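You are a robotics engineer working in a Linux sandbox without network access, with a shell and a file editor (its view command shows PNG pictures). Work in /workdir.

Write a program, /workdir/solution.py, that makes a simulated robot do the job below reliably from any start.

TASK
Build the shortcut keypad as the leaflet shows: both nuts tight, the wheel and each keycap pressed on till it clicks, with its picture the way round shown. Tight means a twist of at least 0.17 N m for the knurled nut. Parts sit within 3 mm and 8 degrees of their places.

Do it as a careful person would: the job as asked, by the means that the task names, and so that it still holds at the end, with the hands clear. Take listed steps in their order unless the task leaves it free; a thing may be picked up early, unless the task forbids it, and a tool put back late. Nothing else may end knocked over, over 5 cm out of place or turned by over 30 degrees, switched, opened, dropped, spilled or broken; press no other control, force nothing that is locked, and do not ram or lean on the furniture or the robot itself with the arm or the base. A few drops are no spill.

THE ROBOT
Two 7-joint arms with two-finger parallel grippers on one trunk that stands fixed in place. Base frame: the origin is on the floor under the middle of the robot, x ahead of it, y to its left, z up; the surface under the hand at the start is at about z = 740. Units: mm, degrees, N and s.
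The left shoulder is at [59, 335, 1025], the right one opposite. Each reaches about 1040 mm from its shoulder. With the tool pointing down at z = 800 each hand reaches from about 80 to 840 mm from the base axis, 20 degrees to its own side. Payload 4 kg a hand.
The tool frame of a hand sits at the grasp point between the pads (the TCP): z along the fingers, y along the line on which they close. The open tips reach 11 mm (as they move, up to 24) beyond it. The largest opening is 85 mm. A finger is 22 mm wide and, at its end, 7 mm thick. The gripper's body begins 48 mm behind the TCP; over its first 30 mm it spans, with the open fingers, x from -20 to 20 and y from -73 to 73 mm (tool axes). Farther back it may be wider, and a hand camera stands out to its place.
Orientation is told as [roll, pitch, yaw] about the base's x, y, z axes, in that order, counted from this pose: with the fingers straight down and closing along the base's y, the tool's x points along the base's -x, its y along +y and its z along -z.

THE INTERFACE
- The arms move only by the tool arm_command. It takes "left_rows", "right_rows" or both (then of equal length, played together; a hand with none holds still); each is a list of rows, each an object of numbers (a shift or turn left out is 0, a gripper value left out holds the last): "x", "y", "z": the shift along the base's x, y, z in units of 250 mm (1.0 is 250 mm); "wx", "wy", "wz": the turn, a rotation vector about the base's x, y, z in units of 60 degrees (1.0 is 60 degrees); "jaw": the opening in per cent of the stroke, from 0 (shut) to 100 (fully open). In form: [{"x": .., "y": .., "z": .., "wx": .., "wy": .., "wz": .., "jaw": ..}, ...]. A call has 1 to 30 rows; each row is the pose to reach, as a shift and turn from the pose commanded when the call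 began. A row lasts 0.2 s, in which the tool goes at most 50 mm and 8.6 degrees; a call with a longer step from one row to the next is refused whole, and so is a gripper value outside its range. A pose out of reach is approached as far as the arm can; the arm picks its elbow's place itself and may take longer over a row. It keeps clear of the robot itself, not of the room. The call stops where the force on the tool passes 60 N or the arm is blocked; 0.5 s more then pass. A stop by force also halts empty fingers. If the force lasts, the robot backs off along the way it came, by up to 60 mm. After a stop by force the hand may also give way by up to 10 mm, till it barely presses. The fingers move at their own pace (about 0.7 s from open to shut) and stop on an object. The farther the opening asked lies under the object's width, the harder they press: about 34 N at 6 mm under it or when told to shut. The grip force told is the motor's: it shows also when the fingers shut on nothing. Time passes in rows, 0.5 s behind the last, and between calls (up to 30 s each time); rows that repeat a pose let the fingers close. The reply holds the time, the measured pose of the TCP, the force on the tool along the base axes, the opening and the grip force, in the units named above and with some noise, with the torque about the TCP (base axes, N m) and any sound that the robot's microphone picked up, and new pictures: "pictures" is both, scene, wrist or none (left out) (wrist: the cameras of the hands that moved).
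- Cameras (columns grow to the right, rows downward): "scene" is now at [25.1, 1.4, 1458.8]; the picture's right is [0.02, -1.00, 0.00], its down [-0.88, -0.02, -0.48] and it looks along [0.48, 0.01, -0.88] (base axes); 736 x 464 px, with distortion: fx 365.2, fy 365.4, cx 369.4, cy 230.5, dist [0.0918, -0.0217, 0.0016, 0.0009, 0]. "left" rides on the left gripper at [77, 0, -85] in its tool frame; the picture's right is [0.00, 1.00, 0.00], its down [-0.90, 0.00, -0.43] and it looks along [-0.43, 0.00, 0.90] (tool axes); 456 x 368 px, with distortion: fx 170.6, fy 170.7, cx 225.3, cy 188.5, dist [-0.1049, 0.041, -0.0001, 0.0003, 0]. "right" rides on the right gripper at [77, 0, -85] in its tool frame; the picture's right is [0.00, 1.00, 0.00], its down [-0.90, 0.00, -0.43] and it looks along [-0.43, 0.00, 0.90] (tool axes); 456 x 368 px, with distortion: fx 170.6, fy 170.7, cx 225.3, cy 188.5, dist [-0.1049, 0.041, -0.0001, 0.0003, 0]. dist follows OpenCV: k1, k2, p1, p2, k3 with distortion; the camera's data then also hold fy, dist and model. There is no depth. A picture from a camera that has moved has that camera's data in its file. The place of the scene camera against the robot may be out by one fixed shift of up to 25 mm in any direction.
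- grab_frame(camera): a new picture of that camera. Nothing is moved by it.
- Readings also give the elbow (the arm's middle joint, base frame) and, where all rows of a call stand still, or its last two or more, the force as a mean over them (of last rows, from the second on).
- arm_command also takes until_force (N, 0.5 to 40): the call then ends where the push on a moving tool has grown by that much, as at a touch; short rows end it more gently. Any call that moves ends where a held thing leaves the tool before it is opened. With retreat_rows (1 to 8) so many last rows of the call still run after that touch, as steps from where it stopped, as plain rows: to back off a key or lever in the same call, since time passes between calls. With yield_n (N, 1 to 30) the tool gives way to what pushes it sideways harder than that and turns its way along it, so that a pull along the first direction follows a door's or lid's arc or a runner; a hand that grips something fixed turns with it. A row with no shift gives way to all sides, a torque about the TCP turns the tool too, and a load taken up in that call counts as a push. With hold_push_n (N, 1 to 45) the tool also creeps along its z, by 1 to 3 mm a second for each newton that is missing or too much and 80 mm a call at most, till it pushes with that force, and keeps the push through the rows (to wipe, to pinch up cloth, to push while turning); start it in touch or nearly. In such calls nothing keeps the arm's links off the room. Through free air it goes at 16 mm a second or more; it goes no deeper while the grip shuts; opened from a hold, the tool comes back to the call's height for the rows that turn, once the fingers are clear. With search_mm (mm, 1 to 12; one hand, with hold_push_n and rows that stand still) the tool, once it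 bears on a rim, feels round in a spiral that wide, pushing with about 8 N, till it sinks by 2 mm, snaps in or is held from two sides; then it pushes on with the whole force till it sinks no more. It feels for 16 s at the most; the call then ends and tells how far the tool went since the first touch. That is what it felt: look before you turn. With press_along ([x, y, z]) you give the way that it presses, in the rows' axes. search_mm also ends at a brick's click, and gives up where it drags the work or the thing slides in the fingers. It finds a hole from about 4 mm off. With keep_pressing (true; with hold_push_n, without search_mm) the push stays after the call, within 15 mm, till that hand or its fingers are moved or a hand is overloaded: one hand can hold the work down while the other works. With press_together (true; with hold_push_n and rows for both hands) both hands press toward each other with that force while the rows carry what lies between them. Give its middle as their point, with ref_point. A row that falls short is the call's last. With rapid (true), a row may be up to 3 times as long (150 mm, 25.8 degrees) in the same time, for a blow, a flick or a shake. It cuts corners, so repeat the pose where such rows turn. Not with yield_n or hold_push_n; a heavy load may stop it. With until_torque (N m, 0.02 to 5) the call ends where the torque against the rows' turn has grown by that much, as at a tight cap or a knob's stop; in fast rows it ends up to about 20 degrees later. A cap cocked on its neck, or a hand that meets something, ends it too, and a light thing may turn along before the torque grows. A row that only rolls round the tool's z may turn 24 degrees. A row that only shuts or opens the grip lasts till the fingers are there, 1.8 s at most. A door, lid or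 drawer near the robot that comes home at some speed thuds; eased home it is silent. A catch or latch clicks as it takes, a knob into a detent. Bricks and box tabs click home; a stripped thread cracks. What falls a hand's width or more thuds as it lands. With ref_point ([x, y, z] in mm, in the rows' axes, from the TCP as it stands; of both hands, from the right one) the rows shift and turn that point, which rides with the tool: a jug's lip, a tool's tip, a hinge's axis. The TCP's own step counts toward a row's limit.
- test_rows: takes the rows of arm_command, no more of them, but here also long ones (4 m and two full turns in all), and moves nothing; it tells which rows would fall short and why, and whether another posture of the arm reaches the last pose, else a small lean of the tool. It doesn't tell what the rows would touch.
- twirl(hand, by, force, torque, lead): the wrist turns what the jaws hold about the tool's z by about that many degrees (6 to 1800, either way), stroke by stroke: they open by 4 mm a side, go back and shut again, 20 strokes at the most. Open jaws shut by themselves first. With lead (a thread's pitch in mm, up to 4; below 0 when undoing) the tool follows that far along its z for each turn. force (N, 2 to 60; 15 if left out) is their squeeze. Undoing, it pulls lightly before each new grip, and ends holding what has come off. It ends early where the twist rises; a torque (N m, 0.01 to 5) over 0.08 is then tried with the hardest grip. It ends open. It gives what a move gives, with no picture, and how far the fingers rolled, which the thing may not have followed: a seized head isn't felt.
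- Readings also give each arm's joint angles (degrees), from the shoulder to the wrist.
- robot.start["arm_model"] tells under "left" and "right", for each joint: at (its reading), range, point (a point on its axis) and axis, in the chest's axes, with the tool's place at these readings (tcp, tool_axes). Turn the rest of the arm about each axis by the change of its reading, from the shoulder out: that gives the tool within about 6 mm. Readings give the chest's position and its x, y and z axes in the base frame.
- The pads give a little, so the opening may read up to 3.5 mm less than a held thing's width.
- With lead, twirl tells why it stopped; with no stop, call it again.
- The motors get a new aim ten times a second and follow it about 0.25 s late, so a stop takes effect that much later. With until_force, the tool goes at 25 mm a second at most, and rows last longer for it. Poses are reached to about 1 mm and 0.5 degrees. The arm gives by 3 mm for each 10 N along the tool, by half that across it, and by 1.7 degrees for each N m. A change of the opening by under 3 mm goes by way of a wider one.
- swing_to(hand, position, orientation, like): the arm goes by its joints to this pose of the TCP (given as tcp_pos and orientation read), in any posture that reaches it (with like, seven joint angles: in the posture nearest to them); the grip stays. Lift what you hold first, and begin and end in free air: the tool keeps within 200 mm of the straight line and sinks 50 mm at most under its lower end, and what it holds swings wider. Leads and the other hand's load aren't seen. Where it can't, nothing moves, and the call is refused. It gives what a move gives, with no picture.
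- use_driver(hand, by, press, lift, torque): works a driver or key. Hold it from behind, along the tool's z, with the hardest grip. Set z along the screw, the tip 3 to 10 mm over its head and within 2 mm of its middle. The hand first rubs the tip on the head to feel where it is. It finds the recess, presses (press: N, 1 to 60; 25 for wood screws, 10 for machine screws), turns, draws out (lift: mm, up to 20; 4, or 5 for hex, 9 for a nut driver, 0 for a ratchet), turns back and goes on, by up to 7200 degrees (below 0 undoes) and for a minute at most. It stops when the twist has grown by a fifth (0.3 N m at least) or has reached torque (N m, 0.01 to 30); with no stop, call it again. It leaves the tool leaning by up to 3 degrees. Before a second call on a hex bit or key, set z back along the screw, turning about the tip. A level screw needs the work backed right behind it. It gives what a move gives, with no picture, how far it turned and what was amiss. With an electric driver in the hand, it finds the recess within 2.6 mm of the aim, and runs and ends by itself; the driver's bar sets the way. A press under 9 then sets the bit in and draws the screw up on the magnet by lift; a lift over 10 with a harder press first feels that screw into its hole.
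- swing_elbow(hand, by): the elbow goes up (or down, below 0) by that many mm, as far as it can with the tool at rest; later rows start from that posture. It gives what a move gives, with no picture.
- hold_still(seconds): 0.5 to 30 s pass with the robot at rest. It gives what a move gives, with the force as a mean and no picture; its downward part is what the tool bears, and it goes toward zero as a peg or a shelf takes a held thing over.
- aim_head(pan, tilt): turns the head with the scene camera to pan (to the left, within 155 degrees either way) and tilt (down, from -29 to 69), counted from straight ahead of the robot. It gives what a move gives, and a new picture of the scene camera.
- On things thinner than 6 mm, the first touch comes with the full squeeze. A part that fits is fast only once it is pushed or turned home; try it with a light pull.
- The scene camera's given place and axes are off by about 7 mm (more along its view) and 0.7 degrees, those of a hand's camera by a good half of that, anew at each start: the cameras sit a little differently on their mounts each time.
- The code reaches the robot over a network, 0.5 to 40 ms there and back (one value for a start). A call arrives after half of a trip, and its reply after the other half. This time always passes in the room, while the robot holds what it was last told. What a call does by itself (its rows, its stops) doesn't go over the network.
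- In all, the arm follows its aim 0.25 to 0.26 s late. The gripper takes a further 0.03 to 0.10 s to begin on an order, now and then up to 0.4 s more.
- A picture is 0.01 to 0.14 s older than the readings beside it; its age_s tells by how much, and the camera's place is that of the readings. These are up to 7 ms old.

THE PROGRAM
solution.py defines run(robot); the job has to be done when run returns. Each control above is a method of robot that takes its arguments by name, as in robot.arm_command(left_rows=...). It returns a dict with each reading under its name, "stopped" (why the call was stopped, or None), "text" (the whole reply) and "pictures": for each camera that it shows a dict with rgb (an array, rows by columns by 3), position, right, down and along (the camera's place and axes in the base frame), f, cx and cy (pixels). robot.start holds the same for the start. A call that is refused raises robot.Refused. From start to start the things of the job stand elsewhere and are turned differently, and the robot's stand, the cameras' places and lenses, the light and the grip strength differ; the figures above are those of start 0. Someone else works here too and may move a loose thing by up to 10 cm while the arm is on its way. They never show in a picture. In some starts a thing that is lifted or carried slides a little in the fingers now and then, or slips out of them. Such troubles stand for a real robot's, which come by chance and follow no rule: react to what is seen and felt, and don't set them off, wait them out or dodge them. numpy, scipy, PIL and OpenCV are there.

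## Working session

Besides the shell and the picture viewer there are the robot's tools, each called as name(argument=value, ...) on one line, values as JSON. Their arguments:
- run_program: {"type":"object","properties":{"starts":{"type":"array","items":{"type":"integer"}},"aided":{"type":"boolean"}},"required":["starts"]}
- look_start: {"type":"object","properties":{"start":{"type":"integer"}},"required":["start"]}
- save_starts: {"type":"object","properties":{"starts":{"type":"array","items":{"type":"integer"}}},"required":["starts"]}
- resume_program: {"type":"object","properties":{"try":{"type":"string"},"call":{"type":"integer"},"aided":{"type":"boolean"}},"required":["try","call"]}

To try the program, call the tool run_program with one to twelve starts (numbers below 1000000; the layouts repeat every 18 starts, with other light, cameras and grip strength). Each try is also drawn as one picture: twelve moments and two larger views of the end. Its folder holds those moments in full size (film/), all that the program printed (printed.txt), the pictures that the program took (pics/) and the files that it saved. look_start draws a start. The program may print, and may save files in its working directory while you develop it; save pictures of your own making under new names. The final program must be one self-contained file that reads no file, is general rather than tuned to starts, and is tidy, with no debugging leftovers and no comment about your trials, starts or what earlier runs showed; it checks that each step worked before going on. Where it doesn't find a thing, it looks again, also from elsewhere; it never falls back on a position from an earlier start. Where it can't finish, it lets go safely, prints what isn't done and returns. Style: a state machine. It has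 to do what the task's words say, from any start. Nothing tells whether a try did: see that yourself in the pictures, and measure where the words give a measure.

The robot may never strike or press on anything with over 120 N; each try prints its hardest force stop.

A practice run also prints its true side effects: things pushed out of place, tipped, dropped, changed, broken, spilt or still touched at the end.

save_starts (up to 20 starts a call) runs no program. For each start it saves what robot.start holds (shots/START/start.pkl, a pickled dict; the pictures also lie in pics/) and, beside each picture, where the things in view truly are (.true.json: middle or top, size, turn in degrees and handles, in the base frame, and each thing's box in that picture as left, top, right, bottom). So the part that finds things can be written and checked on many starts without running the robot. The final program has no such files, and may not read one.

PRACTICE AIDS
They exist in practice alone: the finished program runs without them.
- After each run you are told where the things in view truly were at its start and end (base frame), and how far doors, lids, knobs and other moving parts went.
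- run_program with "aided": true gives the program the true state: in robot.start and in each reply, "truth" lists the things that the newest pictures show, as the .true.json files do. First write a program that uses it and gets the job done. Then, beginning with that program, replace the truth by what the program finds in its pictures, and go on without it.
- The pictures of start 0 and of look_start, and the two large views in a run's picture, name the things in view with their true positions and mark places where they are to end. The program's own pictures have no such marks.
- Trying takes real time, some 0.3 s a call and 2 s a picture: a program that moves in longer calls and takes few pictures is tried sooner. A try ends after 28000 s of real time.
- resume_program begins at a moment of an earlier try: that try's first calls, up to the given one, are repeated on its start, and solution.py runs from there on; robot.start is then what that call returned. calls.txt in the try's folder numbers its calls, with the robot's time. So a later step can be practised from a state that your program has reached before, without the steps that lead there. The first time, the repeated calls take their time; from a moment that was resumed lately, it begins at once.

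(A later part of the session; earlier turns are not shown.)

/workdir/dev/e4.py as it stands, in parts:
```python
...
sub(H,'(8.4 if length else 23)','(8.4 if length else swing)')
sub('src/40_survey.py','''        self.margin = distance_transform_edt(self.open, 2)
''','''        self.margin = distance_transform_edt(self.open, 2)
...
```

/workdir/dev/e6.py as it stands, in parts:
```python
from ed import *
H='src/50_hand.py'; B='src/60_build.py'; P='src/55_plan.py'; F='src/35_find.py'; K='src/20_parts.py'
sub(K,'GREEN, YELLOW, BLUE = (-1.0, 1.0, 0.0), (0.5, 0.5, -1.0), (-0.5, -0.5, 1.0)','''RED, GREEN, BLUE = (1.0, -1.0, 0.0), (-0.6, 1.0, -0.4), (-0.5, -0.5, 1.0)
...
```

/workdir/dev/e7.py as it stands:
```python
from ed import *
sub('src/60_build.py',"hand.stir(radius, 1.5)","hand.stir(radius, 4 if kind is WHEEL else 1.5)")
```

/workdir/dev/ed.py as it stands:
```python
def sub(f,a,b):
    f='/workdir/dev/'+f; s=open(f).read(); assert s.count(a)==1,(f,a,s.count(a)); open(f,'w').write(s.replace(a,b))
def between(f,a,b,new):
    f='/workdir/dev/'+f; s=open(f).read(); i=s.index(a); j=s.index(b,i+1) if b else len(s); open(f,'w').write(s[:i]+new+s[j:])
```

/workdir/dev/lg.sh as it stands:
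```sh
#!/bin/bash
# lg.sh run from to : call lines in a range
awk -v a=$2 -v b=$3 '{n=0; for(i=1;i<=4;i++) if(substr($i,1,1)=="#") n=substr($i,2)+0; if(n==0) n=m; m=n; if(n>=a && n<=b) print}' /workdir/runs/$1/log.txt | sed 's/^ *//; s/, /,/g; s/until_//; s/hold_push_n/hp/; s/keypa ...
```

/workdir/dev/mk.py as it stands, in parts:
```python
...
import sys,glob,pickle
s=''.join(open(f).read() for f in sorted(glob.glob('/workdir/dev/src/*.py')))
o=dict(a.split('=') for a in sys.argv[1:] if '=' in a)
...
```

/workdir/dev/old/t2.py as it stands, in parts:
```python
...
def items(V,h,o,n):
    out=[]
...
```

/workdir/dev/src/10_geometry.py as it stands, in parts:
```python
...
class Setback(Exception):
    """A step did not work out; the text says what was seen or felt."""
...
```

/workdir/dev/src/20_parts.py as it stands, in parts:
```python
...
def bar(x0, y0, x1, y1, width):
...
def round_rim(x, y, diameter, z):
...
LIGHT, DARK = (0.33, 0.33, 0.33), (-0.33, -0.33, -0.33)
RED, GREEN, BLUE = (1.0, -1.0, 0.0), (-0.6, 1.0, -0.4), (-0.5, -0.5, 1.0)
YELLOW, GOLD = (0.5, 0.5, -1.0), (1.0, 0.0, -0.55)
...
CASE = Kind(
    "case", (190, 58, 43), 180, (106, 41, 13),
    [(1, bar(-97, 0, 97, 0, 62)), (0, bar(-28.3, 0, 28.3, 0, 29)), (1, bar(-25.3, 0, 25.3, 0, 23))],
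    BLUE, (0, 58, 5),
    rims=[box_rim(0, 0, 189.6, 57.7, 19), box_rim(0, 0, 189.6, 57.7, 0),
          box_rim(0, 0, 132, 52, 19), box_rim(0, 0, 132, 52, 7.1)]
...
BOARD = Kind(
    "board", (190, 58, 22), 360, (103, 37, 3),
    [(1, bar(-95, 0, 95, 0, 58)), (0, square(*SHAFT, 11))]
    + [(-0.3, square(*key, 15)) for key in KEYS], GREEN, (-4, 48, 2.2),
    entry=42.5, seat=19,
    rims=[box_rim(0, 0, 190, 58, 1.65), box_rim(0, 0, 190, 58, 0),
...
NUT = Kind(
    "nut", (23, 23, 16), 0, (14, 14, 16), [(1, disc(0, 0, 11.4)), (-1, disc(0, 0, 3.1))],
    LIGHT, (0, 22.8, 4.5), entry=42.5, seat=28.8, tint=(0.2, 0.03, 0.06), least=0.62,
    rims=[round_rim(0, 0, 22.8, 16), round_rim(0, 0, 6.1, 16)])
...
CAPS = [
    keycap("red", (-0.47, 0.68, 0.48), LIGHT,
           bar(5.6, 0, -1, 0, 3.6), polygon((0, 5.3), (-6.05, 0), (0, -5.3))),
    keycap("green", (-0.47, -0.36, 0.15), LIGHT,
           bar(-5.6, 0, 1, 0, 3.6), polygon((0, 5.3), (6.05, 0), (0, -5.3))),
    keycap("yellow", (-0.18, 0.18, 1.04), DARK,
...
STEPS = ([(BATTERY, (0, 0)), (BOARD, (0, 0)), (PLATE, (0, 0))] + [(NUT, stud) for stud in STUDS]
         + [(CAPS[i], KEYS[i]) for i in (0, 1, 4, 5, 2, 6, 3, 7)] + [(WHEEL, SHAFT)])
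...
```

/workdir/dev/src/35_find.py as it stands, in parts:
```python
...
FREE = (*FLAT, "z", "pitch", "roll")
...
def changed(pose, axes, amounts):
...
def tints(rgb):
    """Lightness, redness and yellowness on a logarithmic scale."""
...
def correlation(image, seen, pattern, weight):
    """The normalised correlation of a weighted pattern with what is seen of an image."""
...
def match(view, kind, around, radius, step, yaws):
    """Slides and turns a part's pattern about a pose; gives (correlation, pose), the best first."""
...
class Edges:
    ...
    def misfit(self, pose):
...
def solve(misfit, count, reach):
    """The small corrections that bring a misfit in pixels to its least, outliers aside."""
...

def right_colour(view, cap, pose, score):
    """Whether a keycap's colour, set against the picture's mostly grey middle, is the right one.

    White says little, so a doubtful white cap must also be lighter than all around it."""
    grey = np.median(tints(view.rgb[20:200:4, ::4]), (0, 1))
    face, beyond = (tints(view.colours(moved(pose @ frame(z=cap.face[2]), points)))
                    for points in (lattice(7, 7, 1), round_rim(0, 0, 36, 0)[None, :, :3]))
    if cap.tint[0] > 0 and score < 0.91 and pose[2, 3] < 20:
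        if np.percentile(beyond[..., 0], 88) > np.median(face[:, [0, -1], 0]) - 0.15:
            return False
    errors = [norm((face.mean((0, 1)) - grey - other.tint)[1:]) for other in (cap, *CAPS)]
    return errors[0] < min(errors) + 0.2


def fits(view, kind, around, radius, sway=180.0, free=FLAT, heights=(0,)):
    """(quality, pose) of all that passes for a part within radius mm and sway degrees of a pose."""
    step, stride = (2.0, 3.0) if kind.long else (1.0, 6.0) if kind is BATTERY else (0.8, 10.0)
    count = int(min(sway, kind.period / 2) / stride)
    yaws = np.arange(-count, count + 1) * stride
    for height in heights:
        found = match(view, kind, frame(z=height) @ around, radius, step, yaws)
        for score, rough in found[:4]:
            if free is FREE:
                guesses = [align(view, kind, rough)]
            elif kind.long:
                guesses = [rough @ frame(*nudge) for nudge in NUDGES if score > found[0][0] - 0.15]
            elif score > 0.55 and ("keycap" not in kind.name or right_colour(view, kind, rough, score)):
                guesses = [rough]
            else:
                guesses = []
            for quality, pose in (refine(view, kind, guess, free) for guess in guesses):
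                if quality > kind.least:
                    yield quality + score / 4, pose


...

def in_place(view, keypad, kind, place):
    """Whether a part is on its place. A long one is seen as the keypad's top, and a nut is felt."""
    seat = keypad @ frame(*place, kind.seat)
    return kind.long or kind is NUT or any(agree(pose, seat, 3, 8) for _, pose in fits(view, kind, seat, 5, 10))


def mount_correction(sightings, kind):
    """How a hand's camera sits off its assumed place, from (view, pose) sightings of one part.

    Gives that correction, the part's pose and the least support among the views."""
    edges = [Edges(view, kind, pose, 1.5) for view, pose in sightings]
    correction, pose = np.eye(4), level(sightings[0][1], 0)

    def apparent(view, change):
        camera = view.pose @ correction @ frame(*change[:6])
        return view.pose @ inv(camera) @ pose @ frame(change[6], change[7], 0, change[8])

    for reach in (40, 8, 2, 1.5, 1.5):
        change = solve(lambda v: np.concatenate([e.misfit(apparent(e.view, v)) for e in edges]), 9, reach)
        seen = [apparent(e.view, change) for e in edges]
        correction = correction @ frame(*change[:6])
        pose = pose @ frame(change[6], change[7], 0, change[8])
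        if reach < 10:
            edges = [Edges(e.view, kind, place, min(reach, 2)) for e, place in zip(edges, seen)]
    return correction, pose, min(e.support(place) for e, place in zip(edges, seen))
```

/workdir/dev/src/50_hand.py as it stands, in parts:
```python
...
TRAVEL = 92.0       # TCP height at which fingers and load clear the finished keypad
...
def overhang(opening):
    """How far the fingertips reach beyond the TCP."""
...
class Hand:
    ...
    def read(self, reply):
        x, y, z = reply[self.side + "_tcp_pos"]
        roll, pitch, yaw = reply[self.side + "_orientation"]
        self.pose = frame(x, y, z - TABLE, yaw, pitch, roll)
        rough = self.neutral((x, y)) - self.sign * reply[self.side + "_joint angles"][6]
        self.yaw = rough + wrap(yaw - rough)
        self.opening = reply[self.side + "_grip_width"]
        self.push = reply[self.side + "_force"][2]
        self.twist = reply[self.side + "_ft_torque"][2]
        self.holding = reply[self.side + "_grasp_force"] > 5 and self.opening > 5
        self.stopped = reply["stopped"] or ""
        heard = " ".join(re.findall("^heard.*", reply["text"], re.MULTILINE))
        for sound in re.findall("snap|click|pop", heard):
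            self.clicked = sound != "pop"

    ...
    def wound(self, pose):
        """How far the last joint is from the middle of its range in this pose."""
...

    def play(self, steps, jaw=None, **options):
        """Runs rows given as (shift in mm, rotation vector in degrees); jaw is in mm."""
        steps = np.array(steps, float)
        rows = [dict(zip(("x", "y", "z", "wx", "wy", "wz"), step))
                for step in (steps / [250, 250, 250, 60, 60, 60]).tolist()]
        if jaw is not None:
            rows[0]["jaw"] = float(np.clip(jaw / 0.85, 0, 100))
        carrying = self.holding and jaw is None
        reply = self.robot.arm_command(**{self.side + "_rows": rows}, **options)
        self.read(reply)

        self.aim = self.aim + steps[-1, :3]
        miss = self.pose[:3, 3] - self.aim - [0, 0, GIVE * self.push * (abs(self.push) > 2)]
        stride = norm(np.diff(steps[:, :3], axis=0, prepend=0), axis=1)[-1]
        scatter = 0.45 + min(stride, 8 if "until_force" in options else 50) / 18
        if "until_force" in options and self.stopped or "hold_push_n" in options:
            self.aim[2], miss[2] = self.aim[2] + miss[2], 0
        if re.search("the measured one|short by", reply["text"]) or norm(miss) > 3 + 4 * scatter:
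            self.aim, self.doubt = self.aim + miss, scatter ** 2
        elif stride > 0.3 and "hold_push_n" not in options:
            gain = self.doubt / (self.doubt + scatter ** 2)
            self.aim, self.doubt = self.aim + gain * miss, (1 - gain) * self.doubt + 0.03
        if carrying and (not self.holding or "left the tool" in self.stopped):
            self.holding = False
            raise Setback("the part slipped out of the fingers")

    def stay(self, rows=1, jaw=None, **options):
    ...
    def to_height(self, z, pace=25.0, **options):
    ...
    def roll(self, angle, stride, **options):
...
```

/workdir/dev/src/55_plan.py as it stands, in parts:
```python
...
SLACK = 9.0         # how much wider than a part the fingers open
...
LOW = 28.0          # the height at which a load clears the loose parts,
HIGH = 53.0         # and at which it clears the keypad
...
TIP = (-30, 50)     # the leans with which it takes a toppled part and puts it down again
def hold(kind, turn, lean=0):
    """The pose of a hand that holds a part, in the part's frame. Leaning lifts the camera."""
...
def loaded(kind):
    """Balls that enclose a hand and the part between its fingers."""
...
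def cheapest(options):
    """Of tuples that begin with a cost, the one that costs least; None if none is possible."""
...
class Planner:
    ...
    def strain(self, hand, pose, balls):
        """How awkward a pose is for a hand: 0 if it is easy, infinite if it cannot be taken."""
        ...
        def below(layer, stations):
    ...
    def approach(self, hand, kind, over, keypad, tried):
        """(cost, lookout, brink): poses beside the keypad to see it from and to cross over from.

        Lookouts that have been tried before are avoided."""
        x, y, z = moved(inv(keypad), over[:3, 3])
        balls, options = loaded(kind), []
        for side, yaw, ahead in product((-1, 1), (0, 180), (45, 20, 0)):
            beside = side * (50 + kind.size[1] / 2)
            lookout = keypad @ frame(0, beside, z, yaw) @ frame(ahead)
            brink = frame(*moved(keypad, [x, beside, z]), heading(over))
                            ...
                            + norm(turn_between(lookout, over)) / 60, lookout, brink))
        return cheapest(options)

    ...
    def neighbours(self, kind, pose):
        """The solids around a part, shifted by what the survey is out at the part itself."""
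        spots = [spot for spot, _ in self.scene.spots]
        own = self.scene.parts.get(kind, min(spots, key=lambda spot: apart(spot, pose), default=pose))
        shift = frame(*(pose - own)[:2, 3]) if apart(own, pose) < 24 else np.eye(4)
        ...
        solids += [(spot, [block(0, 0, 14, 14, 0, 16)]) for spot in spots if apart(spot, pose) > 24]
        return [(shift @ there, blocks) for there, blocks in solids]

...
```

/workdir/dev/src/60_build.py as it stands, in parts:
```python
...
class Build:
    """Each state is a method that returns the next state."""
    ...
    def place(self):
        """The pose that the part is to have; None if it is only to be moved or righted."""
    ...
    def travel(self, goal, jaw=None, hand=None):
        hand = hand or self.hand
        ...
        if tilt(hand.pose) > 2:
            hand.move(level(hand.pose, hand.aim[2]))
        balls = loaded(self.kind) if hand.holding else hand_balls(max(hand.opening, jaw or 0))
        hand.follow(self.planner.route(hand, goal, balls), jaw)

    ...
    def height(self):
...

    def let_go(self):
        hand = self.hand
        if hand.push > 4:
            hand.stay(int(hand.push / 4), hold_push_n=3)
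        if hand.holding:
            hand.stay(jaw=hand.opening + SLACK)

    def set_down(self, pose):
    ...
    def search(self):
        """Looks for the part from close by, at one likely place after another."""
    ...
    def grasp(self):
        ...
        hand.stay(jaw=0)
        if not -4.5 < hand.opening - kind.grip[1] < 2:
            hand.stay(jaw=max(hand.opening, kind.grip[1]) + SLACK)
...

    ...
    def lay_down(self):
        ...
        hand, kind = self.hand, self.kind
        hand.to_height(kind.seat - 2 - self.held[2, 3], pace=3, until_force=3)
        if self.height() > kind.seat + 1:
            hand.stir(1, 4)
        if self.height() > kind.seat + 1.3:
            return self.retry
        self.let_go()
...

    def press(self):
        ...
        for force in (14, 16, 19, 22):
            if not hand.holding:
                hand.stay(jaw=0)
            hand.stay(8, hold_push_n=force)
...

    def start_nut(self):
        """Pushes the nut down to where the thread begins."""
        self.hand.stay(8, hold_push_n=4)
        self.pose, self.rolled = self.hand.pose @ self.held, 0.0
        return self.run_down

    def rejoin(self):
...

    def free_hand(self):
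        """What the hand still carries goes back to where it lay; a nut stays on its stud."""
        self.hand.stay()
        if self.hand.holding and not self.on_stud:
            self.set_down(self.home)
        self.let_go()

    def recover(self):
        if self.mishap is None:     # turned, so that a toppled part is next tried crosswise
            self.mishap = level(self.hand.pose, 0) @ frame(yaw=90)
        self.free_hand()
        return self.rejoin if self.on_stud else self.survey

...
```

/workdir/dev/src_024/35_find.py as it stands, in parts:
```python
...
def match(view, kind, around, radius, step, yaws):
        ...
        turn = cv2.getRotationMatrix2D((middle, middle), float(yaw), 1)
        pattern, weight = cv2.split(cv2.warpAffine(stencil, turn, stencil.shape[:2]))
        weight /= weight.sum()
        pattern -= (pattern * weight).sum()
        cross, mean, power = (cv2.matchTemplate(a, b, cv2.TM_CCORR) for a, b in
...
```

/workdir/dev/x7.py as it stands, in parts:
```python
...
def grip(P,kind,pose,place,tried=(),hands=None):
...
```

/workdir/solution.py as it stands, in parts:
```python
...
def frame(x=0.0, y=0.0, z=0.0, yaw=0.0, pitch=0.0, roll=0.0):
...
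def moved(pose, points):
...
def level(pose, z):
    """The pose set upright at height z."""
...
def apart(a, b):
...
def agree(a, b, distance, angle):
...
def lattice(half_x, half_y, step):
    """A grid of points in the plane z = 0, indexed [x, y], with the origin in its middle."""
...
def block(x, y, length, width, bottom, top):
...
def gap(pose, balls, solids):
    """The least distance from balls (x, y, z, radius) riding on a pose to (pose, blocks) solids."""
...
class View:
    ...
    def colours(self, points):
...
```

```bash
cd /workdir/dev; cat > /tmp/e.py <<'E'
from ed import *
f='src/50_hand.py'
sub(f,'''self.holding = reply[self.side + "_grasp_force"] > 5 and self.opening > 5''','''self.gripping = reply[self.side + "_grasp_force"] > 5''')
sub(f,'''        carrying = self.holding and jaw is None
''','''        carrying, width = self.gripping and jaw is None, self.opening
''')
sub(f,'''        if carrying and (not self.holding or "left the tool" in self.stopped):
            self.holding = False''','''        if carrying and (self.opening < width - 4 or "left the tool" in self.stopped):
            self.gripping = False''')
f='src/60_build.py'
sub(f,'loaded(self.kind) if hand.holding','loaded(self.kind) if hand.gripping')
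sub(f,'''    def let_go(self):''','''    def has_part(self):
        return self.hand.gripping and -4.5 < self.hand.opening - self.kind.grip[1] < 2

    def let_go(self):''')
sub(f,'''        if hand.holding:
            hand.stay(jaw=hand.opening + SLACK)''','''        if hand.gripping:
            hand.stay(jaw=hand.opening + SLACK)''')
sub(f,'if not -4.5 < hand.opening - kind.grip[1] < 2:','if not self.has_part():')
sub(f,'''            if not hand.holding:
                hand.stay(jaw=0)''','''            if not hand.gripping:
                hand.stay(jaw=0)''')
sub(f,'''        if not hand.holding:
            raise Setback("the nut''','''        if not self.has_part():
            raise Setback("the nut''')
between(f,'    def free_hand(self):','    def recover','''    def free_hand(self):
        """A part goes back to where it lay, or is let down if it hangs askew; a nut stays on its stud."""
        hand = self.hand
        hand.stay(3)
        if self.has_part():
            if not self.on_stud:
                self.set_down(self.home)
        elif hand.gripping and hand.opening > 1:
            hand.to_height(overhang(hand.opening) + 1, pace=2, until_force=2)
        self.let_go()

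''')
E
PYTHONPATH=. python3 /tmp/e.py; grep -n holding src/* hooks.py x3.py; sed -i 's/hand.holding/hand.gripping/' x3.py
cat ../runs/03[4-8]*/log.txt | grep -E "jaw=0 " | sed -E 's/.* w([0-9]+\.[0-9]).*/\1/' | sort -n | uniq -c | awk '{printf "%s:%s ",$2,$1}'; echo; cat ../runs/03[4-8]*/log.txt | grep -E "until_torque" | sed -E 's/.* w([0-9]+\.[0-9]).*/\1/' | sort -n | uniq -c | awk '{printf "%s:%s ",$2,$1}'
cat > x8.py <<'E'

_run=Build.run
def _r(b):
    b.kind=BOARD; b.step=STEPS[1]; b.hand.gripping=False; b.mishap=None; b.recover(); _run(b)
Build.run=_r
E
python3 mk.py extra=x8.py stop=3 resume=../runs/045_start105/b125.pkl
```

```text
x3.py:6:    if b.kind.name.split()[0] not in WHICH or b.step in _dropped or not b.hand.holding: return _carry(b)
0.0:5 0.1:1 0.2:1 11.9:1 12.5:1 17.6:3 17.7:4 17.8:32 17.9:48 18.0:57 18.1:38 18.2:31 18.3:10 18.4:2 21.2:3 21.3:1 21.4:4 21.5:3 21.6:2 21.7:5 21.8:12 21.9:11 22.0:21 22.1:20 22.2:37 22.3:54 22.4:82 22.5:63 22.6:97 22.7:97 22.8:113 22.9:110 23.0:43 23.1:15 23.2:5 23.4:1 47.7:1 47.8:5 47.9:7 48.0:9 48.1:5 48.2:1 48.3:1 57.7:1 57.8:3 57.9:7 58.0:9 58.1:10 58.2:2 
12.2:1 12.7:2 21.7:3 21.8:11 21.9:11 22.0:18 22.1:25 22.2:43 22.3:75 22.4:101 22.5:77 22.6:96 22.7:63 22.8:70 22.9:71 23.0:32 23.1:9 23.2:3 
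```

resume_program(try="045_start105", call=124, aided=true)

```text
start 105: the program ran to its end; ended at 348 s after 62 calls; force stops 0; side effects: none; picture: runs/046_start105/film.png
truly, at the start (base frame, mm): keypad case middle [431.0, -19.0, 761.0], turned -90.0 degrees; flat battery middle [331.0, 304.0, 746.0], turned 70.0 degrees; switch board middle [456.0, 205.0, 751.0], turned -85.0 degrees; key plate middle [550.0, 73.0, 744.0], turned 91.0 degrees; knurled nut middle [283.0, -53.0, 748.0], turned -176.0 degrees; knurled nut middle [349.0, -123.0, 748.0], turned 61.0 degrees; red keycap middle [428.0, -238.0, 746.0], turned 78.0 degrees; green keycap middle [392.0, -163.0, 746.0], turned 79.0 degrees; yellow keycap middle [370.0, 44.0, 746.0], turned 53.0 degrees; blue keycap middle [397.0, -290.0, 746.0], turned -92.0 degrees; white keycap middle [562.0, -290.0, 746.0], turned 47.0 degrees; black keycap middle [514.0, -119.0, 746.0], turned 169.0 degrees; orange keycap middle [457.0, -176.0, 746.0], turned 12.0 degrees; purple keycap middle [308.0, 5.0, 746.0], turned 106.0 degrees; keypad wheel middle [350.0, -10.0, 748.0], turned -76.0 degrees; keypad leaflet middle [724.0, -94.0, 873.0], turned -98.0 degrees
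truly, at the end (base frame, mm): keypad case middle [431.0, -20.0, 761.0], turned -91.0 degrees; switch board middle [431.0, -20.0, 770.0], turned -91.0 degrees; key plate middle [432.0, -20.0, 765.0], turned -91.0 degrees; knurled nut middle [283.0, -53.0, 748.0], turned -176.0 degrees; knurled nut middle [349.0, -123.0, 748.0], turned 61.0 degrees; red keycap middle [428.0, -238.0, 746.0], turned 78.0 degrees; green keycap middle [392.0, -163.0, 746.0], turned 79.0 degrees; yellow keycap middle [371.0, 44.0, 746.0], turned 53.0 degrees; blue keycap middle [397.0, -290.0, 746.0], turned -92.0 degrees; white keycap middle [562.0, -290.0, 746.0], turned 47.0 degrees; black keycap middle [514.0, -119.0, 746.0], turned 169.0 degrees; orange keycap middle [457.0, -176.0, 746.0], turned 12.0 degrees; purple keycap middle [308.0, 5.0, 746.0], turned 106.0 degrees; keypad wheel middle [351.0, -10.0, 748.0], turned -76.0 degrees; lid middle [650.0, 570.0, 908.0], turned -95.0 degrees; putty eraser middle [398.0, -610.0, 749.0], turned -98.0 degrees
not done: nut, nut, red keycap, green keycap, white keycap, black keycap, yellow keycap, orange keycap, blue keycap, purple keycap, wheel
```

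```bash
cd /workdir/dev; ./lg.sh 046_start105 0 22
```

```text
#1 t237 l n3 -> 351.7 26.5 51.6 y89.6 w4.4 F[-1.0,0.6,-0.3] M[0.01,0.04,0.0] | board [-16.7 -0.5 -27.6] y-94 tilt8 g19
#2 t238 l n14 force=2 -> 351.9 26.3 51.5 y89.6 w4.1 F[-0.4,-0.2,0.4] M[0.0,-0.01,0.02] STOP | board [-16.9 -0.3 -27.5] y-94 tilt8 g20
#3 t239 l n1 jaw=13 -> 351.8 26.4 51.5 y89.6 w12.7 F[0.0,1.0,0.1] M[0.02,-0.01,0.02] 
RECOVER done=1 #3 t239 board left turn=0 partNone 
#4 t240 l n2 -> 351.9 26.0 91.7 y89.7 w12.7 F[1.0,0.5,-0.7] M[0.06,0.04,0.01] 
#5 t244 l n14 -> 398.5 419.8 281.3 y79.8 w12.7 F[-1.1,0.2,-0.3] M[-0.01,0.0,-0.03] 
SURVEY done=1 #6 t245 board left turn=0 partNone 
CHOOSE done=1 #6 t245 board left turn=0 part(342.5 24.0 0.0 y-91.0) 
#7 t252 l n14 jaw=57 -> 343.5 28.4 93.3 y89.4 w57.6 F[-0.3,-0.6,1.3] M[-0.01,-0.01,0.02] 
#8 t253 l n1 -> 342.6 27.0 93.2 y89.4 w57.6 F[-1.5,-1.2,-0.6] M[-0.02,0.01,0.04] 
AIM done=1 #9 t253 board left turn=180 part(335.7 24.2 12.7 y-93.3) 
#10 t259 l n2 jaw=57 -> 333.9 30.5 105.3 y86.7 w57.6 F[-0.4,0.2,0.4] M[0.01,-0.02,0.02] 
#11 t260 l n1 -> 334.0 30.2 105.4 y86.7 w57.6 F[0.1,0.6,-0.1] M[-0.01,0.02,0.0] 
AIM done=1 #12 t260 board left turn=180 part(335.5 24.5 12.4 y-93.3) 
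#13 t266 l n1 -> 330.6 35.8 85.3 y86.4 w57.6 F[0.2,0.0,-0.3] M[0.04,-0.04,-0.01] 
#14 t268 l n2 force=3 -> 333.3 30.9 39.9 y86.5 w57.6 F[0.8,-0.3,-0.9] M[0.02,0.03,0.0] 
#15 t269 l n4 force=3 -> 333.7 30.8 35.2 y87.0 w57.6 F[0.2,-0.3,-0.7] M[-0.01,-0.02,-0.02] 
#16 t271 l n1 jaw=0 -> 333.8 30.8 35.6 y87.0 w47.9 F[0.4,-0.4,0.1] M[-0.07,-0.05,0.04] | board [ 0.2 -5.8 -11.6] y-94 tilt8 g23
#17 t272 l n5 -> 333.8 30.8 63.0 y87.0 w47.9 F[0.1,0.0,0.2] M[-0.01,0.01,-0.01] | board [ 0.2 -5.8 -12. ] y-94 tilt8 g23
#18 t273 l n1 -> 333.4 30.7 63.3 y86.8 w47.9 F[-0.1,0.3,0.1] M[-0.04,-0.02,0.0] | board [ -0.4 -3.7 -12.3] y-94 tilt0 g23
GRASP done=1 #18 t273 board left turn=180 part(335.5 24.5 12.4 y-93.3) 
#19 t274 l n2 -> 333.4 30.5 51.8 y86.8 w47.9 F[0.1,0.0,0.2] M[0.01,-0.02,-0.01] | board [ -0.4 -4.5 -12.8] y-94 tilt0 g23
#20 t275 l n2 -> 351.7 25.2 51.6 y89.8 w47.9 F[0.0,-0.4,-0.7] M[0.0,0.0,0.02] | board [ 0.3 -4.2 -12.6] y-91 tilt0 g23
#21 t276 l n2 -> 352.7 26.4 76.9 y89.7 w47.9 F[0.8,0.1,-0.7] M[0.04,0.0,-0.03] | board [ 0.3 -3.4 -12.9] y-91 tilt0 g22
#22 t277 l n1 -> 352.8 26.3 76.8 y89.8 w47.9 F[0.3,0.1,-0.9] M[0.01,-0.03,0.03] | board [ 0.2 -4.3 -12.8] y-91 tilt0 g23
```

```bash
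cd /workdir/dev; grep -lE "until_torque.* w12\." ../runs/03[4-8]*/log.txt; for f in $(grep -lE "until_torque.* w12\." ../runs/03[4-8]*/log.txt); do grep -B7 -A12 -m1 -E "until_torque.* w12\." $f | sed 's/^ *//; s/, /,/g; s/until_//; s/hold_push_n/hp/; s/keypad(.*//; s/as was asked.*lies on/STOP/; s/[a-z]* hand): the torque.*aske/TORQUE/; s/  */ /g' | cut -c1-160; echo; done
```

```text
../runs/036_start39/log.txt
#97 t794 l n3 hp=5 torque=0.3 -> 250.4 54.0 53.6 y159.9 w23.0 F[-0.7,2.9,-0.2] M[-0.11,0.0,0.05] | nut [ 2.6 -1. -16.6] y107 tilt0 g20
#98 t794 l n1 jaw=32 -> 251.2 53.1 53.4 y159.9 w31.5 F[0.1,0.3,-0.1] M[0.03,-0.03,0.02] 
#99 t796 l n5 -> 250.8 53.0 78.0 y159.9 w31.5 F[0.0,0.2,0.0] M[0.03,0.02,-0.01] 
#100 t798 l n3 -> 250.6 53.0 77.9 y-139.9 w31.5 F[0.7,-0.4,-0.2] M[0.05,-0.01,-0.01] 
#101 t798 l n1 jaw=12 -> 250.6 53.1 78.0 y-139.8 w11.7 F[1.1,-0.3,-0.3] M[0.01,0.03,0.01] 
#102 t801 l n13 force=3 -> 250.9 53.0 69.3 y-139.8 w11.7 F[-0.2,-0.5,1.1] M[0.02,0.02,-0.01] STOP 
#103 t804 l n10 hp=15 -> 251.5 52.6 69.0 y-139.8 w11.7 F[-1.7,0.3,13.9] M[0.05,-0.04,-0.01] 
#104 t807 l n10 hp=15 torque=0.3 -> 251.1 51.6 69.1 y-159.4 w12.2 F[-2.5,0.2,14.8] M[0.12,0.01,0.09] 
#105 t810 l n10 hp=25 -> 251.2 51.6 69.0 y-159.5 w12.2 F[-4.2,1.5,25.7] M[0.16,0.01,0.07] 
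#106 t813 l n10 hp=25 torque=0.3 -> 250.3 52.2 69.2 y-179.5 w12.7 F[-6.4,1.0,25.6] M[0.14,-0.05,0.19] 
#107 t815 l n10 hp=35 -> 250.4 52.1 69.1 y-179.6 w12.7 F[-6.2,3.1,36.5] M[0.3,-0.01,0.11] 
#108 t819 l n10 hp=35 torque=0.3 -> 249.8 53.4 69.1 y160.8 w12.7 F[-6.2,4.6,34.0] M[0.2,-0.09,0.2] 
```

```bash
cd /workdir/dev; python3 - <<'E'
import re,glob,numpy as np
from collections import defaultdict
D=defaultdict(list)
for f in glob.glob('/workdir/runs/03[2478]*/log.txt'):
    L=open(f).read().splitlines()
    for i,l in enumerate(L):
        if l.startswith('LAY_DOWN') and 'jaw' in L[i-1]:
            j=i-2
            z=float(re.search(r'-> \S+ \S+ (\S+)',L[j]).group(1)); D[l.split()[4]].append((z,'lies on' in L[j] or 'hold_push' in L[j]))
        if l.startswith('START_NUT'):
            D['nut'].append((float(re.search(r'-> \S+ \S+ (\S+)',L[i-1]).group(1)),1))
off=dict(battery=26.9+7.2,board=23.5+19,plate=20.3+20.8,nut=28.35+28.8)
for k,v in D.items():
    v=np.array(v); print(k,len(v),np.percentile(v[:,0]-off[k],[0,5,50,95,100]).round(1),v[:,1].mean())
E
awk 'length>110{print FILENAME": "FNR": "length}' src/*; awk 'length>100' src/* | wc -l; python3 -m pyflakes --version; python3 -m pycodestyle --version
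```

```text
battery 29 [-0.2 -0.2 -0.1  0.3  0.6] 0.7241379310344828
board 29 [-0.1 -0.1  0.3  1.2  1.2] 1.0
plate 29 [-1.9 -0.5  0.3  1.   1.1] 1.0
nut 58 [ 3.7  4.9  6.  10.7 12.6] 1.0
src/35_find.py: 228: 112
src/55_plan.py: 129: 111
34
python3.13: No module named pyflakes
python3.13: No module named pycodestyle
```

```bash
cd /workdir/dev; cat > /tmp/e.py <<'E'
from ed import *
f='src/60_build.py'
sub(f,'''        hand.to_height(kind.seat - 2 - self.held[2, 3], pace=3, until_force=3)''','''        hand.to_height(kind.seat - 4 - self.held[2, 3], pace=2, until_force=3)''')
sub(f,'''        if self.height() > kind.seat + 1.3:
''','''        if not -2.8 < self.height() - kind.seat < 1.3:
''')
sub(f,'''        self.hand.stay(8, hold_push_n=4)
''','''        self.hand.stay(8, hold_push_n=4)
        if self.height() < NUT.seat + 1.5:
            return self.retry
''')
between(f,'    def free_hand(self):','    def recover','''    def free_hand(self):
        """A part goes back to where it lay, or else straight down; a nut stays on its stud."""
        hand, home = self.hand, self.home
        hand.stay(3)
        if self.has_part() and not self.on_stud and home is not None:
            self.home = None        # a way back that fails is not taken twice
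            self.set_down(home)
            self.home = home
        elif hand.gripping and hand.opening > 1 and hand.push < 2:
            hand.to_height(overhang(hand.opening) + 1, pace=2, until_force=2)
        self.let_go()

''')
E
PYTHONPATH=. python3 /tmp/e.py; awk 'length>100{print FILENAME":"FNR": "$0}' src/* | sed 's/^src\///; s/_[a-z]*\.py//'
```

```text
20:184:     body = colour / norm(colour) @ [RED, YELLOW] if norm(colour) > 0.2 else LIGHT if lightness > 0 else DARK
20:194:     WHEEL: [toppled(WHEEL, 22, 360, GOLD, (1, bar(-8.5, 0, 0, 0, 19)), (-0.7, bar(-4.5, 0, 8.5, 0, 21))),
20:210:     rims = [rim + [*place, kind.seat, 0, 0, 0] for kind, place in steps[cover:] for rim in kind.rims]
20:211:     keypad = replace(top, name="keypad", size=(190, 58, 48), grip=CASE.grip, rims=rims, blocks=blocks,
35:41:     a, b, aa, bb, ab = (cv2.matchTemplate(seen * image ** i, weight * pattern ** j, cv2.TM_CCORR) / share
35:62:         score = correlation(image, seen, *cv2.split(cv2.warpAffine(stencil, turn, stencil.shape[:2])))
35:69:     """Shifts, lifts and tilts a pose until the picture on the part's face is most like its pattern."""
35:84:         pose = changed(pose, FREE, np.linalg.solve(slopes @ slopes.T + 1e-5 * np.eye(6), slopes @ error))
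35:129:         """From 0 to 1: how much of the rims, both along and across the part, lies on clear edges."""
35:182:             elif score > 0.55 and ("keycap" not in kind.name or right_colour(view, kind, rough, score)):
35:216:         candidates += [(quality - doubt, pose, kind) for quality, pose in fits(view, kind, around, 110)]
35:219:             distinct = quality > 0.82 or kind.coloured      # the keypad has light and dark squares too
35:228:     return kind.long or kind is NUT or any(agree(pose, seat, 3, 8) for _, pose in fits(view, kind, seat, 5, 10))
35:243:         change = solve(lambda v: np.concatenate([e.misfit(apparent(e.view, v)) for e in edges]), 9, reach)
40:68:         refined = [fit for pose in found[:3] for fit in match(self.view, kind, pose, 6, 1.5, range(-5, 6))]
50:126:         """Pushes lightly and rubs round in a spiral, out and back, so that a part finds its way in."""
55:24:     return level(pose @ hold(kind, turn), TRAVEL + pose[2, 3]) @ frame(70 if overhead else 3 * max(lean, 0))
55:46:             beside = [block(500, y, 1200, 400, -100, 200) for y in (across.max() + 235, across.min() - 235)]
55:78:         ring = [end @ frame(yaw=yaw) @ frame(130) for end in (here, goal) for yaw in range(0, 360, 45)]
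55:96:             return below(harm, stations)[1:] @ norm(np.diff(stations, axis=0) * [1, 1, 0, 0.5], axis=1)
55:105:             stations[:, 2] = np.where(maximum_filter(below(over_keypad, stations), 3), HIGH, LOW) - held[2, 3]
55:129:         return cheapest((cost + self.strain(hand, pose, balls) + apart(pose, hand.pose) / 500 - hand.calibrated
55:156:         own = self.scene.parts.get(kind, min(spots, key=lambda spot: apart(spot, pose), default=pose))
55:158:         solids = [(there, other.blocks) for other, there in self.scene.parts.items() if other is not kind]
55:175:             options.append((max(self.strain(hand, grasp, balls), self.strain(hand, above, balls)) + onward
55:180:                             + abs(hand.wound(grasp) - hand.wound(hand.pose)) / 400, hand, turn, lean))
55:196:         return max(min(self.strain(hand, pose @ frame(*place) @ hold(kind, turn), balls) for turn in (0, 180))
60:6: TWISTS = (0.19, 0.2, 0.22, 0.25)    # N m tried on a nut in turn; weak fingers slip at the higher ones
60:280:         """Puts the part where both hands can work on it; a toppled one is tipped onto its next face."""
60:284:             held = held @ frame(z=kind.size[2] / 2, pitch=TIP[0] - TIP[1]) @ frame(z=-kind.size[0] / 2)
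60:394:         """Winds the wrist back, all but a spare angle, and grips anew; gives how far it can then roll."""
60:423:         """Turns the nut slowly until it bears one twist after another, on other knurls each time."""
60:438:         """Feels for the nut's top. One that is tight above its seat has jammed, and is eased back."""
```

```bash
cd /workdir/dev; cp -r src src_046; cat > /tmp/e.py <<'E'
from ed import *
f='src/20_parts.py'
sub(f,'''    body = colour / norm(colour) @ [RED, YELLOW] if norm(colour) > 0.2 else LIGHT if lightness > 0 else DARK
''','''    body = LIGHT if lightness > 0 else DARK
    if norm(colour) > 0.2:
        body = colour / norm(colour) @ [RED, YELLOW]
''')
sub(f,'''GOLD, (1, bar(-8.5, 0, 0, 0, 19)), (-0.7''','''GOLD,
                    (1, bar(-8.5, 0, 0, 0, 19)), (-0.7''')
sub(f,''' for kind, place in steps[cover:] for rim in kind.rims]
    keypad = replace(top, name="keypad", size=(190, 58, 48), grip=CASE.grip, rims=rims, blocks=blocks,
                     face=''',''' for kind, place in steps[cover:]
            for rim in kind.rims]
    keypad = replace(top, name="keypad", size=(190, 58, 48), grip=CASE.grip, rims=rims,
                     blocks=blocks, face=''')
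f='src/35_find.py'
sub(f,'''    a, b, aa, bb, ab = (cv2.matchTemplate(seen * image ** i, weight * pattern ** j, cv2.TM_CCORR) / share
                        for i, j''','''    a, b, aa, bb, ab = (
        cv2.matchTemplate(seen * image ** i, weight * pattern ** j, cv2.TM_CCORR) / share
        for i, j''')
sub(f,'''        score = correlation(image, seen, *cv2.split(cv2.warpAffine(stencil, turn, stencil.shape[:2])))
''','''        pattern, weight = cv2.split(cv2.warpAffine(stencil, turn, stencil.shape[:2]))
        score = correlation(image, seen, pattern, weight)
''')
sub(f,"until the picture on the part's face is most like its pattern","until the part's face looks most like its pattern")
sub(f,'''        pose = changed(pose, FREE, np.linalg.solve(slopes @ slopes.T + 1e-5 * np.eye(6), slopes @ error))
''','''        change = np.linalg.solve(slopes @ slopes.T + 1e-5 * np.eye(6), slopes @ error)
        pose = changed(pose, FREE, change)
''')
sub(f,"how much of the rims, both along and across","how much of the rims, along and across")
sub(f,'''            elif score > 0.55 and ("keycap" not in kind.name or right_colour(view, kind, rough, score)):
                guesses = [rough]
            else:
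                guesses = []
''','''            elif score > 0.55 and right_colour(view, kind, rough, score):
                guesses = [rough]
            else:
                continue
''')
between(f,'def right_colour','def fits','''def right_colour(view, kind, pose, score):
    """Whether a keycap's colour, set against the picture's mostly grey middle, is the right one.

    White says little, so a doubtful white cap must also be lighter than all around it."""
    if "keycap" not in kind.name:
        return True
    grey = np.median(tints(view.rgb[20:200:4, ::4]), (0, 1))
    face, beyond = (tints(view.colours(moved(pose @ frame(z=kind.face[2]), points)))
                    for points in (lattice(7, 7, 1), round_rim(0, 0, 36, 0)[None, :, :3]))
    if kind.tint[0] > 0 and score < 0.91 and pose[2, 3] < 20:
        if np.percentile(beyond[..., 0], 88) > np.median(face[:, [0, -1], 0]) - 0.15:
            return False
    errors = [norm((face.mean((0, 1)) - grey - cap.tint)[1:]) for cap in (kind, *CAPS)]
    return errors[0] < min(errors) + 0.2


''')
sub(f,'''        candidates += [(quality - doubt, pose, kind) for quality, pose in fits(view, kind, around, 110)]
''','''        for quality, pose in fits(view, kind, around, 110):
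            candidates.append((quality - doubt, pose, kind))
''')
sub(f,"kind.coloured      # the keypad has light and dark squares too","kind.coloured      # the keypad has grey squares too")
between(f,'def in_place','def mount_correction','''def in_place(view, keypad, kind, place):
    """Whether a part is on its place. A long one is seen as the keypad's top, and a nut is felt."""
    if kind.long or kind is NUT:
        return True
    seat = keypad @ frame(*place, kind.seat)
    return any(agree(pose, seat, 3, 8) for _, pose in fits(view, kind, seat, 5, 10))


''')
sub(f,'''    for reach in (40, 8, 2, 1.5, 1.5):
        change = solve(lambda v: np.concatenate([e.misfit(apparent(e.view, v)) for e in edges]), 9, reach)
''','''    def misfit(change):
        return np.concatenate([e.misfit(apparent(e.view, change)) for e in edges])

    for reach in (40, 8, 2, 1.5, 1.5):
        change = solve(misfit, 9, reach)
''')
sub('src/40_survey.py','''[fit for pose in found[:3] for fit in match(''','''[fit for pose in found[:3]
                   for fit in match(''')
sub('src/50_hand.py',"Pushes lightly and rubs round in a spiral, out and back, so that a part finds its way in.","Pushes lightly and rubs in a spiral, out and back, so that a part finds its way in.")
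f='src/55_plan.py'
sub(f,'''    return level(pose @ hold(kind, turn), TRAVEL + pose[2, 3]) @ frame(70 if overhead else 3 * max(lean, 0))
''','''    ahead = 70 if overhead else 3 * max(lean, 0)
    return level(pose @ hold(kind, turn), TRAVEL + pose[2, 3]) @ frame(ahead)
''')
sub(f,'''            beside = [block(500, y, 1200, 400, -100, 200) for y in (across.max() + 235, across.min() - 235)]
''','''            beside = [block(500, y, 1200, 400, -100, 200)       # furniture may flank the table
                      for y in (across.max() + 235, across.min() - 235)]
''')
sub(f,'''        ring = [end @ frame(yaw=yaw) @ frame(130) for end in (here, goal) for yaw in range(0, 360, 45)]
        ways += [([corner, goal], 1) for corner in ring]
''','''        ways += [([end @ frame(yaw=yaw) @ frame(130), goal], 1)
                 for end in (here, goal) for yaw in range(0, 360, 45)]
''')
sub(f,'''            return below(harm, stations)[1:] @ norm(np.diff(stations, axis=0) * [1, 1, 0, 0.5], axis=1)
''','''            strides = norm(np.diff(stations, axis=0) * [1, 1, 0, 0.5], axis=1)
            return below(harm, stations)[1:] @ strides
''')
sub(f,'''            stations[:, 2] = np.where(maximum_filter(below(over_keypad, stations), 3), HIGH, LOW) - held[2, 3]
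''','''            crossing = maximum_filter(below(over_keypad, stations), 3)
            stations[:, 2] = np.where(crossing, HIGH, LOW) - held[2, 3]
''')
sub(f,''' / 500 - hand.calibrated
                         + abs(hand.wound(pose) - hand.wound(hand.pose)) / 300, hand, pose)
''',''' / 500
                         + hand.winding(pose) / 300 - hand.calibrated, hand, pose)
''')
sub('src/50_hand.py','''    def play(self, steps''','''    def winding(self, pose):
        """How far the last joint has to turn on the way to this pose."""
        return abs(self.wound(pose) - self.wound(self.pose))

    def play(self, steps''')
between(f,'''        spots = [spot for spot, _ in self.scene.spots]
        own''','''        return [(shift @ there''','''        parts, spots = self.scene.parts, [spot for spot, _ in self.scene.spots]
        own = parts.get(kind, min(spots, key=lambda spot: apart(spot, pose), default=pose))
        shift = frame(*(pose - own)[:2, 3]) if apart(own, pose) < 24 else np.eye(4)
        solids = [(there, other.blocks) for other, there in parts.items() if other is not kind]
        solids += [(spot, [block(0, 0, 14, 14, 0, 16)]) for spot in spots if apart(spot, pose) > 24]
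''')
between(f,'''            options.append((max(self.strain(hand, grasp''','''        return cheapest(options)''','''            cost = max(self.strain(hand, grasp, balls), self.strain(hand, above, balls)) + onward
            cost += max(8 - gap(grasp, balls, around), 0) * 0.8
            cost += sum(4 - yaw / 360 for other, yaw in product(tried, (0, 180))
                        if agree(grasp, other @ frame(yaw=yaw), 15, 40))
            cost += (apart(grasp, hand.pose) + hand.winding(grasp)) / 400
            options.append((cost, hand, turn, lean))
''')
sub(f,'''hold(kind, turn), balls) for turn in (0, 180))
''','''hold(kind, turn), balls)
                       for turn in (0, 180))
''')
f='src/60_build.py'
sub(f,"# N m tried on a nut in turn; weak fingers slip at the higher ones","# N m put on a nut in turn, as far as the fingers hold")
sub(f,"Puts the part where both hands can work on it; a toppled one is tipped onto its next face.","Puts the part where both hands can work on it, a toppled one on its next face.")
sub(f,'''            held = held @ frame(z=kind.size[2] / 2, pitch=TIP[0] - TIP[1]) @ frame(z=-kind.size[0] / 2)
''','''            length, _, height = kind.size
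            held = held @ frame(z=height / 2, pitch=TIP[0] - TIP[1]) @ frame(z=-length / 2)
''')
sub(f,"Winds the wrist back, all but a spare angle, and grips anew; gives how far it can then roll.","Winds the wrist back, all but a spare angle, and grips anew; gives the stroke left.")
sub(f,"Turns the nut slowly until it bears one twist after another, on other knurls each time.","Turns the nut slowly until it bears one twist after another, each on other knurls.")
sub(f,"Feels for the nut's top. One that is tight above its seat has jammed, and is eased back.","Feels for the nut's top. One that has jammed above its seat is eased back.")
import glob
for i,p in enumerate(sorted(glob.glob('/workdir/dev/src/*.py'))):
    s=open(p).read().strip('\n')+'\n'
    open(p,'w').write(('\n\n' if i else '')+s)
E
PYTHONPATH=. python3 /tmp/e.py; awk 'length>100{print FILENAME":"FNR": "$0}' src/*; python3 mk.py final; python3 - <<'E'
import re,ast,collections
s=open('/workdir/solution.py').read(); t=ast.parse(s)
c=collections.Counter(re.findall(r'\w+',s))
names={n.name for n in ast.walk(t) if isinstance(n,(ast.FunctionDef,ast.ClassDef))}|{n.id for n in ast.walk(t) if isinstance(n,ast.Name) and isinstance(n.ctx,ast.Store)}|{n.attr for n in ast.walk(t) if isinstance(n,ast.Attribute) and isinstance(n.ctx,ast.Store)}|{a.asname or a.name for n in ast.walk(t) if isinstance(n,(ast.Import,ast.ImportFrom)) for a in n.names}
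print([n for n in names if c[n]<2], len(s.splitlines()), re.findall(r'\n{4,}',s))
for f in ast.walk(t):
    if isinstance(f,ast.FunctionDef):
        st={n.id for n in ast.walk(f) if isinstance(n,ast.Name) and isinstance(n.ctx,ast.Store)}|{a.arg for a in f.args.args}
        ld={n.id for n in ast.walk(f) if isinstance(n,ast.Name) and isinstance(n.ctx,ast.Load)}
        if st-ld-{'_'}: print(f.name,st-ld-{'_'})
E
python3 mk.py
```

```text
[] 1603 []
```

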